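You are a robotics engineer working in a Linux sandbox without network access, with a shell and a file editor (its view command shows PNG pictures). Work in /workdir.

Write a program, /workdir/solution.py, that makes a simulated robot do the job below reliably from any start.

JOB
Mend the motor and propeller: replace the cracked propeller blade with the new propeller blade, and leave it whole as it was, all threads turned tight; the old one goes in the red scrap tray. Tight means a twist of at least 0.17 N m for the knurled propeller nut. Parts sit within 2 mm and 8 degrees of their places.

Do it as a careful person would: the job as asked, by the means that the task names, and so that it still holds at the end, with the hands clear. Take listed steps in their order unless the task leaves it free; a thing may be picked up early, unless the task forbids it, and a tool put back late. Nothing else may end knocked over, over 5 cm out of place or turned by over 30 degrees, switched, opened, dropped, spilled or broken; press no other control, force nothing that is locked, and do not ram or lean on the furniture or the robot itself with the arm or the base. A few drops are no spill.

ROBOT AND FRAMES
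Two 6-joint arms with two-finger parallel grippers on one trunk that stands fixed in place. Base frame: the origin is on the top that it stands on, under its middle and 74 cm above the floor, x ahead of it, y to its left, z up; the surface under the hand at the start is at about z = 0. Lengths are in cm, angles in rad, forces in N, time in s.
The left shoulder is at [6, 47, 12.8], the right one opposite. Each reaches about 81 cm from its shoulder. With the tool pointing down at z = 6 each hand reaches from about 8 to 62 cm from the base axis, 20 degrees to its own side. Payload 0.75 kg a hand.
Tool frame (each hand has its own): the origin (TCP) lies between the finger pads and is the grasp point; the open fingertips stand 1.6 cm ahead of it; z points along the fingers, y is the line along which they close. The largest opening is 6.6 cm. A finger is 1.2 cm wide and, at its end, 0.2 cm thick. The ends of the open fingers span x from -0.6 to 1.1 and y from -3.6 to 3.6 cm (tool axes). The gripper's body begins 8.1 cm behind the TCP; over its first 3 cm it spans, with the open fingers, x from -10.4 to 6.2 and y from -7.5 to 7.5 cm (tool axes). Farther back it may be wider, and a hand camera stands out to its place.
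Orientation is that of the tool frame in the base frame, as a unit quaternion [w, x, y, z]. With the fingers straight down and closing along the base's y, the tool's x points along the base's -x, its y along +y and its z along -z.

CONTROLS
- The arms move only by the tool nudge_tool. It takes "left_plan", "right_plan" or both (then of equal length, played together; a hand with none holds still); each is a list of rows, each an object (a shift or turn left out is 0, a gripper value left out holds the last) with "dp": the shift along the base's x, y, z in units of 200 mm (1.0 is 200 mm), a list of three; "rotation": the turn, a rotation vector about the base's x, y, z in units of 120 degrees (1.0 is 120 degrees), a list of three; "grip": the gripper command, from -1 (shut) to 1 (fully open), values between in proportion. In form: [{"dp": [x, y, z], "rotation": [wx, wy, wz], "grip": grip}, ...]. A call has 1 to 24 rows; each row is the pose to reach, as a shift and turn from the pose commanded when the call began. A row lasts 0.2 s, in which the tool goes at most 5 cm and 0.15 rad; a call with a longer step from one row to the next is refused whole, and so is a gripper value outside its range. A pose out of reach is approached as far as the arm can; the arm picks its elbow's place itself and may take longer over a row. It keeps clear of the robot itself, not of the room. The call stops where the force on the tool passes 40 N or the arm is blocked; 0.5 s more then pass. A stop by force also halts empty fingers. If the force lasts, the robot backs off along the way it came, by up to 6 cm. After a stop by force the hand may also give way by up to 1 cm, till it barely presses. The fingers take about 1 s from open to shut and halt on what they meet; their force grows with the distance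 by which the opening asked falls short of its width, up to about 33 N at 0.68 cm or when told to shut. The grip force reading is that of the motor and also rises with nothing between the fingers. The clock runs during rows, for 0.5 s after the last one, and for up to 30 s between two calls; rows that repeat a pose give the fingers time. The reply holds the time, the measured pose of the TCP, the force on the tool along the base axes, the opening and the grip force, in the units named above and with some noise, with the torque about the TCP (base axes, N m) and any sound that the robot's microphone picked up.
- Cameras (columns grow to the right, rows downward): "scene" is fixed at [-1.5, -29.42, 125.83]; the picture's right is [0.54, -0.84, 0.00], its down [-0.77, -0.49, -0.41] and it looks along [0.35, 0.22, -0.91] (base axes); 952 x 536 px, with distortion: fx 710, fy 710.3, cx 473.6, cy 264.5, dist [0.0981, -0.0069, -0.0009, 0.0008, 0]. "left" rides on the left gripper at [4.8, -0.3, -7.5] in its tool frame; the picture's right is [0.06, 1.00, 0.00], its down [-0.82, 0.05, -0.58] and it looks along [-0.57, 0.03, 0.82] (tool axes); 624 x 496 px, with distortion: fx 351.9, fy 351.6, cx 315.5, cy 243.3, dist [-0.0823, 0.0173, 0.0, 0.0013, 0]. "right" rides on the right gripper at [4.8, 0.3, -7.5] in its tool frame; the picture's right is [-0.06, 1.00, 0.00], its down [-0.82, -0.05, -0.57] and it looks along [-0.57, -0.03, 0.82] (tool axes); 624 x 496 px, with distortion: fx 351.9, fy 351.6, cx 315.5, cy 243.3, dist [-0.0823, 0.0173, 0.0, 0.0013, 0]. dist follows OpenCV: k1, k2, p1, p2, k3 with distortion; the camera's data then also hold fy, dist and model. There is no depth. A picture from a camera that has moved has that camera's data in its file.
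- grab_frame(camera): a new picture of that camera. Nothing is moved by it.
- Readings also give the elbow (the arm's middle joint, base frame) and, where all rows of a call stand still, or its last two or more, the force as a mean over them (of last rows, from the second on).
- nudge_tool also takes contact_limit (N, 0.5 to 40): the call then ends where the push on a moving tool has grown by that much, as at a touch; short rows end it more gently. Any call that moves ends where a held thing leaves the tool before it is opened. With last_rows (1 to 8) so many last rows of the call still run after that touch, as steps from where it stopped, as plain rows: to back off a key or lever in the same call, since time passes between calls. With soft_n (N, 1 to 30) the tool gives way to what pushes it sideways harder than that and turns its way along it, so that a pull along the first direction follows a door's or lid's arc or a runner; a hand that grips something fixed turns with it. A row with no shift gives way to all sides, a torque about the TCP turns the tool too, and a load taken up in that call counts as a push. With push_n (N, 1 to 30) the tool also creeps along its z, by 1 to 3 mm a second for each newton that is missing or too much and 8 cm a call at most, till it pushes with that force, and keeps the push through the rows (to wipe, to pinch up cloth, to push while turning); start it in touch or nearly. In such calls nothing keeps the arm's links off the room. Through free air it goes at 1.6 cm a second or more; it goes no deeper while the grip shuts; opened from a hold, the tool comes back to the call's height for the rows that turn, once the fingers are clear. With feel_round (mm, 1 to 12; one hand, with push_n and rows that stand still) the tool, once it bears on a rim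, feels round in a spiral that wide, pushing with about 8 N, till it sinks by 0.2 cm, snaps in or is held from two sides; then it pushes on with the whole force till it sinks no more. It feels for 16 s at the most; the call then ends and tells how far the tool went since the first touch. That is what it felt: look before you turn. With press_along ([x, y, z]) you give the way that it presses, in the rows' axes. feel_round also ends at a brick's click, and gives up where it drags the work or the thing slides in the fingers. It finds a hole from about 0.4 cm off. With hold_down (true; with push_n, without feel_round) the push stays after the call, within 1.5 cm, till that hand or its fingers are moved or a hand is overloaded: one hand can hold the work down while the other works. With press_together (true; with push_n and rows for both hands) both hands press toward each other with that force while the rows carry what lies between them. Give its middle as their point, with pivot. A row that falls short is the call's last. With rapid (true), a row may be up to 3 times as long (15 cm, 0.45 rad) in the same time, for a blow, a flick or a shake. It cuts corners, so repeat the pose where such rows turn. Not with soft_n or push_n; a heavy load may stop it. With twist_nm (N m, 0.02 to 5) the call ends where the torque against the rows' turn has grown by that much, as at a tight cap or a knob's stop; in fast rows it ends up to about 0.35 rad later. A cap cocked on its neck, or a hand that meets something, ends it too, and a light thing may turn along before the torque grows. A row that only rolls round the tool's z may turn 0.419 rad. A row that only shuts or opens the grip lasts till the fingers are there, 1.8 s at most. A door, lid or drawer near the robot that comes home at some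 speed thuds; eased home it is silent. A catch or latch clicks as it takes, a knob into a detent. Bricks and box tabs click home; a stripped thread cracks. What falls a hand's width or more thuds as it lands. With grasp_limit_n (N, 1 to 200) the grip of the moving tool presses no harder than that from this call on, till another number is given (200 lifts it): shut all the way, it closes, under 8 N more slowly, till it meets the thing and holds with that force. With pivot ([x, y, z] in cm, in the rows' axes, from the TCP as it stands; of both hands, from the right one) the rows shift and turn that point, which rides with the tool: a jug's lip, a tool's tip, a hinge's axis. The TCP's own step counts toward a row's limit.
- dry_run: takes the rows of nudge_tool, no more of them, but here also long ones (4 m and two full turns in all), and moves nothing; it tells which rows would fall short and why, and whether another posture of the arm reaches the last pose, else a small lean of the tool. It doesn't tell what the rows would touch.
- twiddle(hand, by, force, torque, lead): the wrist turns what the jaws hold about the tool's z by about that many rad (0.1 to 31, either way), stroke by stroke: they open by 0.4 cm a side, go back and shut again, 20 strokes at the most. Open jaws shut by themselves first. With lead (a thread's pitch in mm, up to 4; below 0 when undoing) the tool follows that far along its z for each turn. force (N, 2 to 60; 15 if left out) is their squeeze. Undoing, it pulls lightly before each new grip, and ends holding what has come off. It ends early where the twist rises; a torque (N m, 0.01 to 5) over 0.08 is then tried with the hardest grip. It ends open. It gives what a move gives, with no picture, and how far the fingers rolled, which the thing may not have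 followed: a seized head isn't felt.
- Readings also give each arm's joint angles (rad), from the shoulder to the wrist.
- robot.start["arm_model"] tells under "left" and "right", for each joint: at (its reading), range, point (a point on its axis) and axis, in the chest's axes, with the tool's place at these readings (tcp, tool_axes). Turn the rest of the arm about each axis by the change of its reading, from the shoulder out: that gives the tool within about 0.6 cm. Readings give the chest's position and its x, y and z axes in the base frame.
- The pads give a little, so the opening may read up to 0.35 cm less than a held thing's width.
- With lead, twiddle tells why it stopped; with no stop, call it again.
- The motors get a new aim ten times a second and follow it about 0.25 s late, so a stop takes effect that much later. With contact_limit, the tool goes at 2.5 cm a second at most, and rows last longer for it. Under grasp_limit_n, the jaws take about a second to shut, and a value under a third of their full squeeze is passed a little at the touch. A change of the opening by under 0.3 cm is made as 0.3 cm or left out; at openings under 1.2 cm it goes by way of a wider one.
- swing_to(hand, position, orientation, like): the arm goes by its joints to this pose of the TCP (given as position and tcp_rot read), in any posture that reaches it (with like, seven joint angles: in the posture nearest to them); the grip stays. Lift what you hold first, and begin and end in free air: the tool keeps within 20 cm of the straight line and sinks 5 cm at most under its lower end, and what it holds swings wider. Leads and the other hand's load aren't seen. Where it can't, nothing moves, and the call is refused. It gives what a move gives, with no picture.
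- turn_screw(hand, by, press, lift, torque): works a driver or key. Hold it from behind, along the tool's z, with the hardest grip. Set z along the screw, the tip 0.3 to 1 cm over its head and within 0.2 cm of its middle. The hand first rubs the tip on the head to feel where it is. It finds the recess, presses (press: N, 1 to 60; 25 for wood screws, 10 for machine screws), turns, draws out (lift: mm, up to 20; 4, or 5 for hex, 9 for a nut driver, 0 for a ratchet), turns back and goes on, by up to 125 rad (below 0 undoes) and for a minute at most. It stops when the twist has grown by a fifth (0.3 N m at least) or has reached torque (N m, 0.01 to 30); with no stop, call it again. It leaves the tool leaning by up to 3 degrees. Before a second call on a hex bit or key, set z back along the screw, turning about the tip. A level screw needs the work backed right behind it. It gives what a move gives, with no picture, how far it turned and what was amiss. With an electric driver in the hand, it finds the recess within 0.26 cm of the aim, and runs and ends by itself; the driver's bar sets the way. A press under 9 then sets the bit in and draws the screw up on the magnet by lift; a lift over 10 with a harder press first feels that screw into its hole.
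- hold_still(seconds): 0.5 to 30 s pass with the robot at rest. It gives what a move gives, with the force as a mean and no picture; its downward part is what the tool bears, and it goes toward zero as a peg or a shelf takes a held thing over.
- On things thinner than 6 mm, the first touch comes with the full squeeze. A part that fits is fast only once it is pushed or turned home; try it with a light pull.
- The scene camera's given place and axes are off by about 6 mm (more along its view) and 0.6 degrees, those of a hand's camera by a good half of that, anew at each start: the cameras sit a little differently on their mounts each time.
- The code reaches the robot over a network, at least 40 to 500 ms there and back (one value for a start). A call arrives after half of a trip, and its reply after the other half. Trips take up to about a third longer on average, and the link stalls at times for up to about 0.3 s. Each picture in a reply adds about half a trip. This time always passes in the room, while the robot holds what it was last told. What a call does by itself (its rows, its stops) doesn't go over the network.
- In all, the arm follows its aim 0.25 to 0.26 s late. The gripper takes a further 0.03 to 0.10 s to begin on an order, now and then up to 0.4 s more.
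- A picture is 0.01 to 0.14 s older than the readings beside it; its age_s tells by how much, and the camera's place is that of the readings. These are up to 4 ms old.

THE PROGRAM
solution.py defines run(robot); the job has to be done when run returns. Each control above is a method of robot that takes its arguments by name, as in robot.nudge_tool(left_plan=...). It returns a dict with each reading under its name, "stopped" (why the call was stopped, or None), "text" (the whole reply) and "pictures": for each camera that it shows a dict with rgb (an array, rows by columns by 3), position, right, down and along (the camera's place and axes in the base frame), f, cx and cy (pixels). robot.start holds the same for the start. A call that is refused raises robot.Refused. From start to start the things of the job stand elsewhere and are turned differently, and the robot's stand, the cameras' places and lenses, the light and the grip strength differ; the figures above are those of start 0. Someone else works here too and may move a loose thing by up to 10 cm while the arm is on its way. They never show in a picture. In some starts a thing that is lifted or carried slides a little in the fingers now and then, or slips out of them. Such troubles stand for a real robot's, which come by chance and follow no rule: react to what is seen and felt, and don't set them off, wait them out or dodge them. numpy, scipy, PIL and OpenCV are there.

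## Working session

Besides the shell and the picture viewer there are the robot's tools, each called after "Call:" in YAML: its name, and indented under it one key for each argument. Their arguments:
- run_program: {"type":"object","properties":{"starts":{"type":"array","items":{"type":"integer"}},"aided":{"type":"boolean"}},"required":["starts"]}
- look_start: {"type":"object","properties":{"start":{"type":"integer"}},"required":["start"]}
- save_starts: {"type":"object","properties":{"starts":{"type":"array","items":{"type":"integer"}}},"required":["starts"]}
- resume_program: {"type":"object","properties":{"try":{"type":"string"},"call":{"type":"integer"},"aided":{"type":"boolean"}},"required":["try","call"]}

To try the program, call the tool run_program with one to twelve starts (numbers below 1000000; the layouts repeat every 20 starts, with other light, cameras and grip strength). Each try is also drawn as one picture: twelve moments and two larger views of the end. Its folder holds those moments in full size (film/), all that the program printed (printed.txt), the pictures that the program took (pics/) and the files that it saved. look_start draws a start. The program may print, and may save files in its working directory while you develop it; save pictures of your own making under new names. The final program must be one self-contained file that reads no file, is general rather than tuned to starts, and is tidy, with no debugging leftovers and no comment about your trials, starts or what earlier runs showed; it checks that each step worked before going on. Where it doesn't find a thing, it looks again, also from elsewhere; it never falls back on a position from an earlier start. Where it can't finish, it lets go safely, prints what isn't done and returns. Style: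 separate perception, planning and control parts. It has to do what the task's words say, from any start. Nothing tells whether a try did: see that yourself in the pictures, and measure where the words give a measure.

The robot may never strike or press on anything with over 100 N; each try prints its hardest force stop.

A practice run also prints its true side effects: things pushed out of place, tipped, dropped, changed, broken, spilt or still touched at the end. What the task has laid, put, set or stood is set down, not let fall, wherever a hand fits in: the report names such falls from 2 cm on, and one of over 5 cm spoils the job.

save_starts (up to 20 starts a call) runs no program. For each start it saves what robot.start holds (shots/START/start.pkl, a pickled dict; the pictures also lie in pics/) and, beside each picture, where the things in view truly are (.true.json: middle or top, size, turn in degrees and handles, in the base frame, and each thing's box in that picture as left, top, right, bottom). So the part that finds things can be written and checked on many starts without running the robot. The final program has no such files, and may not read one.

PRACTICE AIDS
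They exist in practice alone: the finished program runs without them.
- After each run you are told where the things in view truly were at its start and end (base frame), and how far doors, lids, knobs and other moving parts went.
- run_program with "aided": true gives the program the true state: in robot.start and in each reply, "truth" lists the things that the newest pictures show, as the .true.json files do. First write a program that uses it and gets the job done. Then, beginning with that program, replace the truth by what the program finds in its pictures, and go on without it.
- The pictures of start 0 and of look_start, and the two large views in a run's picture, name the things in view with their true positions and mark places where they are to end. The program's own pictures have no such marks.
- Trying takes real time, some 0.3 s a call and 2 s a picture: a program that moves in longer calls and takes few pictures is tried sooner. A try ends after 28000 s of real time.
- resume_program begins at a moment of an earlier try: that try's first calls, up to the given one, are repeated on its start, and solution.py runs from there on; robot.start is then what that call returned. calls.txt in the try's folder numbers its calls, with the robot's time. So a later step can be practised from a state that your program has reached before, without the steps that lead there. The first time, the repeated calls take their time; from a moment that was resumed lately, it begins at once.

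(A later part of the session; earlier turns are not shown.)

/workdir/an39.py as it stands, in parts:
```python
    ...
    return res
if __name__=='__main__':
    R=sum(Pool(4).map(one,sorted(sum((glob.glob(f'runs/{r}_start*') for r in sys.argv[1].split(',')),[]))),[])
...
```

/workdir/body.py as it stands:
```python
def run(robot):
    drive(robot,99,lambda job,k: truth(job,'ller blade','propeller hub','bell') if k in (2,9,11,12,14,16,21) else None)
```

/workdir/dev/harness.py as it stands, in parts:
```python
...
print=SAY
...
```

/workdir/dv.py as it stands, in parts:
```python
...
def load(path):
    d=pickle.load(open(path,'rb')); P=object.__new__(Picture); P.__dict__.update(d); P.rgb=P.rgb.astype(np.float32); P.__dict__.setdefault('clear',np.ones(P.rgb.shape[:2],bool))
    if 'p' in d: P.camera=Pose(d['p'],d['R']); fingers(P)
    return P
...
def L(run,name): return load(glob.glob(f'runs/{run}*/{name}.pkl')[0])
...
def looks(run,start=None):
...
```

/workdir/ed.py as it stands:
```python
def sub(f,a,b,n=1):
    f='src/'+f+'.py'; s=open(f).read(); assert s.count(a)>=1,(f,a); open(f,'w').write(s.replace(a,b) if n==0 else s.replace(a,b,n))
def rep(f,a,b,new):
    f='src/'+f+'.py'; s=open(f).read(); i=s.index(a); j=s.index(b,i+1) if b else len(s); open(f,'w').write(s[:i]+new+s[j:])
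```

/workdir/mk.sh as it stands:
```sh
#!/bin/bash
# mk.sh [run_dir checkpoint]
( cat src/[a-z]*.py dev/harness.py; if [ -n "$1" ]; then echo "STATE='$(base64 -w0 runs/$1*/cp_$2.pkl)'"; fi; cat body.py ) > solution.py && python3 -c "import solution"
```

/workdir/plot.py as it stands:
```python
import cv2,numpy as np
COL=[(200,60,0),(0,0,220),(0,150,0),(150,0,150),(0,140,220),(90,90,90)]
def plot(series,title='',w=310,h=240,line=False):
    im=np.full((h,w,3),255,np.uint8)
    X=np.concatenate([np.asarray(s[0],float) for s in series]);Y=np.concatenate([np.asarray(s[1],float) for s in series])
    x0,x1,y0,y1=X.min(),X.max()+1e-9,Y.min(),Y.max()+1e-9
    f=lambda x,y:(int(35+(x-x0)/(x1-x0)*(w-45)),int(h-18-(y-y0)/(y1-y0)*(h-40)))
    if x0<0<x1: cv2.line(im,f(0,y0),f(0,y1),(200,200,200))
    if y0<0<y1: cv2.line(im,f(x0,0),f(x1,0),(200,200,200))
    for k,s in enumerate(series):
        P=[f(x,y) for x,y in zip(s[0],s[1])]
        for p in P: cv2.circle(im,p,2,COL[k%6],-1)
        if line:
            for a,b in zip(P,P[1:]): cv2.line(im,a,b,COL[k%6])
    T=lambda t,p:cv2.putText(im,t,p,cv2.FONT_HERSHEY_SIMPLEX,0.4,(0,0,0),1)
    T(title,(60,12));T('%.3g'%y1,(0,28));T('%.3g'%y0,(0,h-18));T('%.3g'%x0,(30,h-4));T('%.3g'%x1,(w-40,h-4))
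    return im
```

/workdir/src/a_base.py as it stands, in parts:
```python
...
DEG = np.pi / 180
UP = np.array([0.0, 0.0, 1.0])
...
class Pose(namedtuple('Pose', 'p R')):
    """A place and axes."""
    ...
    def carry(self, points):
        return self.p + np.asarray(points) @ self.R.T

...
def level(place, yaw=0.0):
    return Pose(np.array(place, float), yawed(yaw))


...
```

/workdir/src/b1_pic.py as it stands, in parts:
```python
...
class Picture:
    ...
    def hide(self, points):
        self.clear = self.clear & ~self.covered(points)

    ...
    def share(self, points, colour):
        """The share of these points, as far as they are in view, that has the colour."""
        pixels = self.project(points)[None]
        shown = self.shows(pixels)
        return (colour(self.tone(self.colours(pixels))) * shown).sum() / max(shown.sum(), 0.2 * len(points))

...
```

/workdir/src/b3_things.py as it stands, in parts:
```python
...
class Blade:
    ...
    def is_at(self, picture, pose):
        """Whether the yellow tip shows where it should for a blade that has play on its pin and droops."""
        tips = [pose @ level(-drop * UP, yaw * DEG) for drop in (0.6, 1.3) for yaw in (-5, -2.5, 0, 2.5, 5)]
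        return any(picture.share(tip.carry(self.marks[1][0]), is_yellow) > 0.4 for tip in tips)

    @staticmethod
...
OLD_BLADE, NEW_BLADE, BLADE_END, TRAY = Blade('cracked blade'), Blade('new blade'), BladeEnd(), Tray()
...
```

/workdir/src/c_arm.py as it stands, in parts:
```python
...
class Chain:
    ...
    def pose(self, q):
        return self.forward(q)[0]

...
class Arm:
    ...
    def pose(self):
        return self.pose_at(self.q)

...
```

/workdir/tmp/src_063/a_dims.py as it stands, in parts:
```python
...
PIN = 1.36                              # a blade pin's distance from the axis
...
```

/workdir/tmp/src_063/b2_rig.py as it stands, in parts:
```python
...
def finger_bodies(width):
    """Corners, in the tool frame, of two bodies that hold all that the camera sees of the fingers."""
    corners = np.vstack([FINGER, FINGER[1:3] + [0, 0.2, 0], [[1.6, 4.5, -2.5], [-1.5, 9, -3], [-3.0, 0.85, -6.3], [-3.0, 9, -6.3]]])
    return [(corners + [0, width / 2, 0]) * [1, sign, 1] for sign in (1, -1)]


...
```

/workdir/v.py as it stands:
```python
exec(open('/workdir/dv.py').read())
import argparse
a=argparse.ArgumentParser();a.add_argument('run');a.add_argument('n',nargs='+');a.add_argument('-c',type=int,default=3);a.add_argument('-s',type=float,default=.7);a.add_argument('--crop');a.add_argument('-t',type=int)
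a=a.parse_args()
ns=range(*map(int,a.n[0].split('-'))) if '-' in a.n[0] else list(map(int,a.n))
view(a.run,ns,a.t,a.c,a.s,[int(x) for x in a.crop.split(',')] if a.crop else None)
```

```bash
cd /workdir; cat an46.py | head -30; cat dv.py | head -40
```

```text
import pickle,sys,glob,re,numpy as np
def items(f):
    with open(f,'rb') as fl:
        while True:
            try: yield pickle.load(fl)
            except EOFError: return
w=lambda a:(a+60)%120-60
for d in sorted(glob.glob('runs/'+sys.argv[1]+'*')):
    steps=[(int(m[1]),int(m[2])) for m in re.finditer(r'^\[(\d+)\].*#(\d+)',open(d+'/log.txt').read(),re.M)] or [(0,0)]
    out=[];last=None;res={}
    for L in items(d+'/looks.pkl'):
        k=max(s for s,n in steps if n<L['n']); T=L['truth'] or []
        hub=[t for t in T if 'hub' in t['name'] and 'grey' in t['name']]
        B=[t for t in T if 'blade' in t['name'] and 8.5<t['centre'][2]<9.6]
        if hub and len(B)==3:
            h=hub[0]; r={}
            for t in B:
                v=np.array(t['centre'])-h['centre']; a=np.degrees(np.arctan2(v[1],v[0]))-h['yaw']
                r[int(round(a/120))%3]=round(w(t['yaw']-h['yaw']))
            s=','.join(f'{r.get(i,9):d}' for i in range(3))
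            if s!=last: out.append(f"[{k}]{s}"); last=s
    print(d[-3:],' '.join(out))
print(h,B[0])
import sys,glob,pickle,json,os
os.chdir('/workdir')
for _f in sorted(glob.glob('src/[a-z]*.py')): exec(compile(open(_f).read(),_f,'exec'))
from mont import mont
from plot import plot
np.set_printoptions(suppress=True,linewidth=220,precision=2)
def draw(pic,edges,cam=None,im=None,col=(0,255,0),k=1):
    im=cv2.resize(pic.rgb[...,::-1].astype(np.uint8),None,fx=k,fy=k,interpolation=cv2.INTER_CUBIC) if im is None else im
    eye,ax=cam or pic.camera
    for e in edges:
        for u in pic.pixels((e[0]-eye)@ax):
            if np.all(np.abs(u)<5000): cv2.circle(im,tuple(np.round(((u+0.5)*k-0.5)*16).astype(int)),12,col,-1,cv2.LINE_AA,4)
    return im
def old(path,side):
    pic,rep,mnt,dp,dR=pickle.load(open(path,'rb')); P=Picture(pic); g=given_mount(side)
    Rr=P.R@g[1].T; pr=P.p-Rr@g[0]; Rt=dR@Rr
    P.R=Rt@mnt[0]; P.p=pr+dp+Rt@mnt[1]-[33,-1.5,0]; return P
def free(P,outline=None,reaches=(25,12,6,3,3),s=(0.5,0.03)):
    p0,R0=P.p.copy(),P.R.copy()
    cam=lambda x:(p0+s[0]*x[:3],turn(s[1]*x[3:])@R0)
    x,C,a=fit_outline(P,outline or rig_outline,cam,6,reaches); P.p,P.R=cam(x); return x,C,a
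def load(path):
    d=pickle.load(open(path,'rb')); P=object.__new__(Picture); P.__dict__.update(d); P.rgb=P.rgb.astype(np.float32); P.__dict__.setdefault('clear',np.ones(P.rgb.shape[:2],bool))
    if 'p' in d: P.camera=Pose(d['p'],d['R']); fingers(P)
    return P
def sheet(paths,cols=3,scale=1.0,crop=None,out='tmp/m.png'):
    ims=[]
    for f in paths:
        im=load(f).rgb[...,::-1].astype(np.uint8)
        if crop: im=im[crop[1]:crop[3],crop[0]:crop[2]]
        im=cv2.resize(np.ascontiguousarray(im),None,fx=scale,fy=scale,interpolation=cv2.INTER_CUBIC if scale>1 else cv2.INTER_AREA)
        cv2.putText(im,os.path.basename(f)[:-4],(4,14),cv2.FONT_HERSHEY_SIMPLEX,0.5,(0,255,0),1); ims.append(im)
    mont(ims,out,cols)
def planimg(P,mid,half,k=100,gamma=0.7,grid=0.5):
    pts,_,_=P.plan_view(np.array(mid,float),half,1/k); im=P.colours(P.project(pts))[::-1,:,::-1]; im=np.ascontiguousarray((255*(im/255)**gamma).astype(np.uint8))
    n=im.shape[0]
    for g in np.arange(-20,20,grid):
        for h in np.arange(-20,20,grid):
            x=(g-mid[0]+half)*k;y=n-1-(h-mid[1]+half)*k
            if 0<=x<n and 0<=y<n: cv2.circle(im,(int(round(x)),int(round(y))),2 if g%1==0 and h%1==0 else 1,(0,0,255) if g==0 or h==0 else (0,255,0),-1)
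```

```bash
cd /workdir; cat > an50.py <<'E'
exec(open('dv.py').read())
import re
def items(f):
    with open(f,'rb') as fl:
        while True:
            try: yield pickle.load(fl)
            except EOFError: return
def pic(d,L):
    P=object.__new__(Picture); P.__dict__.update(L); P.camera=Pose(*L['camera'])
    f=sorted(glob.glob(d+'/pics/*_'+L['side']+'.png')); f=[x for x in glob.glob(d+'/pics/%03d_*.png'%L['k'])][0]
    P.rgb=cv2.imread(f)[...,::-1].astype(np.float32); P.clear=np.ones(P.rgb.shape[:2],bool)
    for c in finger_bodies(L['width']): P.hide(Pose(*L['tool']).carry(c))
    return P
if __name__=='__main__':
  for d in sorted(glob.glob('runs/070*')+glob.glob('runs/063*')):
    log=open(d+'/log.txt').read()
    seg=log[log.index('[13]'):]; seg=seg[:seg.index('[14]')] if '[14]' in seg else seg
    m=re.findall(r'(\d+) hub \[(.*)\] ([-\d.]+)',seg)[-1]; hub=level([float(x) for x in m[1].split()],float(m[2])*DEG)
    Ls=[L for L in items(d+'/looks.pkl') if L['n']>int(m[0])]; L=Ls[0]; P=pic(d,L); pose=hub@level([PIN,0,0])
    tips=[pose@level(-drop*UP,yaw*DEG) for drop in (0.6,1.3) for yaw in (-5,-2.5,0,2.5,5)]
    print(d[5:],L['n'],np.array([P.share(t.carry(NEW_BLADE.marks[1][0]),is_yellow) for t in tips]))
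E
grep -n "pics" v.py | head -3; python3 an50.py
```

```text
Traceback (most recent call last):
  File "/workdir/an50.py", line 19, in <module>
    Ls=[L for L in items(d+'/looks.pkl') if L['n']>int(m[0])]; L=Ls[0]; P=pic(d,L); pose=hub@level([PIN,0,0])
                                                                          ~~~^^^^^
  File "/workdir/an50.py", line 10, in pic
    f=sorted(glob.glob(d+'/pics/*_'+L['side']+'.png')); f=[x for x in glob.glob(d+'/pics/%03d_*.png'%L['k'])][0]
                                                          ~~~~~~~~~~~~~~~~~~~~~~~~~~~~~~~~~~~~~~~~~~~~~~~~~~~^^^
IndexError: list index out of range
```

```bash
cd /workdir; cat v.py | head -20; ls runs/070_start151/pics | tail -4
```

```text
exec(open('/workdir/dv.py').read())
import argparse
a=argparse.ArgumentParser();a.add_argument('run');a.add_argument('n',nargs='+');a.add_argument('-c',type=int,default=3);a.add_argument('-s',type=float,default=.7);a.add_argument('--crop');a.add_argument('-t',type=int)
a=a.parse_args()
ns=range(*map(int,a.n[0].split('-'))) if '-' in a.n[0] else list(map(int,a.n))
view(a.run,ns,a.t,a.c,a.s,[int(x) for x in a.crop.split(',')] if a.crop else None)
458_right.json
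458_right.png
499_right.json
499_right.png
```

```bash
cd /workdir; sed -n '40,80p' dv.py
```

```text
            if 0<=x<n and 0<=y<n: cv2.circle(im,(int(round(x)),int(round(y))),2 if g%1==0 and h%1==0 else 1,(0,0,255) if g==0 or h==0 else (0,255,0),-1)
    return im
def L(run,name): return load(glob.glob(f'runs/{run}*/{name}.pkl')[0])
def drawp(P,outline,pose,im=None,col=(0,255,0),k=2):
    cam=pose.inverse()@P.camera; return draw(P,outline(cam.p),cam,im,col,k)
def cropat(P,im,pt,h,k=2):
    u=((P.project(np.array(pt,float))+.5)*k).astype(int); im=np.pad(im,((h,h),(h,h),(0,0))); u=np.clip(u,0,np.array(im.shape[1::-1])-2*h); return np.ascontiguousarray(im[u[1]:u[1]+2*h,u[0]:u[0]+2*h])
def ypr(R): return Rotation.from_matrix(R).as_euler('ZYX',degrees=True)
def fingers(P):
    T=Pose(*P.tool)
    for s in (1,-1):
        pts=np.vstack([FINGER,FINGER[1:3]+[0,0.2,0],[[-1.6,1.3,-2.9],[1.6,4.5,-2.5],[-1.5,6,-3]]])
        P.hide(T.p+(pts*[1,s,1]+[0,s*P.width/2,0])@T.R.T)
def looks(run,start=None):
    d=glob.glob(f'runs/{run}_start{"*" if start is None else start}')[0]; out={}
    with open(d+'/looks.pkl','rb') as f:
        while True:
            try: m=pickle.load(f)
            except EOFError: break
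            m['dir']=d; out[m['n']]=m
    files=sorted([f for f in glob.glob(d+'/pics/*.png') if not os.path.basename(f).startswith('000')],key=lambda f:int(os.path.basename(f).split('_')[0]))
    for i,m in enumerate(out.values()): m['file']=files[m['k']-1] if 'k' in m else files[i+len(files)-len(out)]
    return out
def pic(m,hide=True):
    P=object.__new__(Picture); P.__dict__.update(m); P.camera=Pose(*m['camera'])
    P.rgb=cv2.imread(m['file'])[...,::-1].astype(np.float32); P.clear=np.ones(P.rgb.shape[:2],bool)
    if hide:
        for c in finger_bodies(m['width']): P.hide(Pose(*m['tool']).carry(c))
    return P
def view(run,ns,start=None,cols=3,scale=0.7,crop=None,fn=None):
    A=looks(run,start); ims=[]
    for n in (ns if not isinstance(ns,range) else [n for n in A if n in ns]):
        P=pic(A[n]); im=P.rgb[...,::-1].astype(np.uint8) if fn is None else fn(P)
        if crop: im=im[crop[1]:crop[3],crop[0]:crop[2]]
        im=cv2.resize(np.ascontiguousarray(im),None,fx=scale,fy=scale,interpolation=cv2.INTER_CUBIC if scale>1 else cv2.INTER_AREA)
        cv2.putText(im,str(n),(4,14),cv2.FONT_HERSHEY_SIMPLEX,0.5,(0,255,0),1); ims.append(im)
    mont(ims,'tmp/m.png',cols)
```

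```bash
cd /workdir; cat > an50.py <<'E'
exec(open('dv.py').read())
import re
for d in sorted(glob.glob('runs/070*')+glob.glob('runs/063*')):
    log=open(d+'/log.txt').read()
    seg=log[log.index('[13]'):]; seg=seg[:seg.index('[14]')] if '[14]' in seg else seg
    m=re.findall(r'(\d+) hub \[(.*)\] ([-\d.]+)',seg)[-1]; hub=level([float(x) for x in m[1].split()],float(m[2])*DEG)
    A=looks(d[5:8],int(d[-3:])); n=[n for n in A if n>int(m[0])][0]; P=pic(A[n]); pose=hub@level([PIN,0,0])
    tips=[pose@level(-drop*UP,yaw*DEG) for drop in (0.6,1.3) for yaw in (-5,-2.5,0,2.5,5)]
    print(d[5:],n,np.array([P.share(t.carry(NEW_BLADE.marks[1][0]),is_yellow) for t in tips]))
E
python3 an50.py
```

```text
063_start120 389 [0.   0.25 0.71 0.64 0.18 0.1  0.61 1.   1.   0.5 ]
063_start121 394 [0.39 0.73 0.31 0.   0.   0.99 1.   0.78 0.22 0.  ]
063_start122 363 [0.33 0.86 0.72 0.2  0.   0.72 1.   1.   0.5  0.  ]
063_start123 393 [0.   0.43 0.94 0.56 0.06 0.35 0.88 1.   1.   0.47]
063_start124 395 [0.   0.42 0.83 0.38 0.   0.42 0.96 1.   0.77 0.23]
063_start125 375 [0.   0.08 0.6  1.   0.48 0.   0.5  1.   1.   0.91]
063_start126 389 [0.09 0.59 0.94 0.41 0.   0.5  1.   1.   0.85 0.31]
063_start127 391 [0.   0.45 0.92 0.44 0.   0.38 0.93 1.   0.91 0.38]
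063_start128 397 [0.   0.39 0.94 0.69 0.17 0.26 0.78 1.   1.   0.5 ]
063_start129 373 [0.02 0.49 0.92 0.43 0.   0.47 1.   1.   0.86 0.32]
063_start130 402 [0.   0.4  0.85 0.44 0.   0.4  0.95 1.   0.95 0.42]
063_start131 397 [0.06 0.52 0.85 0.37 0.   0.5  1.   1.   0.87 0.32]
070_start140 388 [0.   0.   0.33 0.78 0.51 0.   0.17 0.7  1.   1.  ]
070_start141 368 [0.   0.29 0.78 0.56 0.09 0.16 0.68 1.   1.   0.48]
070_start142 363 [0.   0.4  0.78 0.36 0.   0.44 0.97 1.   0.81 0.28]
070_start143 396 [0.4  0.91 0.61 0.11 0.   0.81 1.   1.   0.5  0.  ]
070_start144 383 [0.07 0.54 0.78 0.29 0.   0.5  1.   1.   0.82 0.27]
070_start145 387 [0.   0.28 0.8  0.75 0.24 0.15 0.67 1.   1.   0.5 ]
070_start146 402 [0.23 0.76 0.86 0.33 0.   0.54 1.   1.   0.56 0.04]
070_start147 398 [0.01 0.43 0.75 0.3  0.   0.48 1.   1.   0.89 0.79]
070_start148 399 [0.04 0.42 0.72 0.33 0.   0.45 0.97 1.   0.74 0.21]
070_start149 425 [0.23 0.76 0.98 0.44 0.   0.5  1.   1.   0.88 0.34]
070_start150 387 [0.16 0.61 0.7  0.24 0.   0.54 1.   1.   0.5  0.  ]
070_start151 453 [0.4  0.34 0.04 0.   0.   1.   1.   0.47 0.   0.  ]
```

```bash
cd /workdir; python3 - <<'E'
exec(open('ed.py').read())
sub('b3_things',"""        tips = [pose @ level(-drop * UP, yaw * DEG) for drop in (0.6, 1.3) for yaw in (-5, -2.5, 0, 2.5, 5)]
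        return any(picture.share(tip.carry(self.marks[1][0]), is_yellow) > 0.4 for tip in tips)
""","""        tips = [(pose @ level(-1.2 * UP, yaw * DEG)).carry(self.marks[1][0]) for yaw in (-4, 0, 4)]
        return any(picture.share(tip, is_yellow) > 0.5 for tip in tips)
""")
E
./mk.sh
```

```text
(no output)
```

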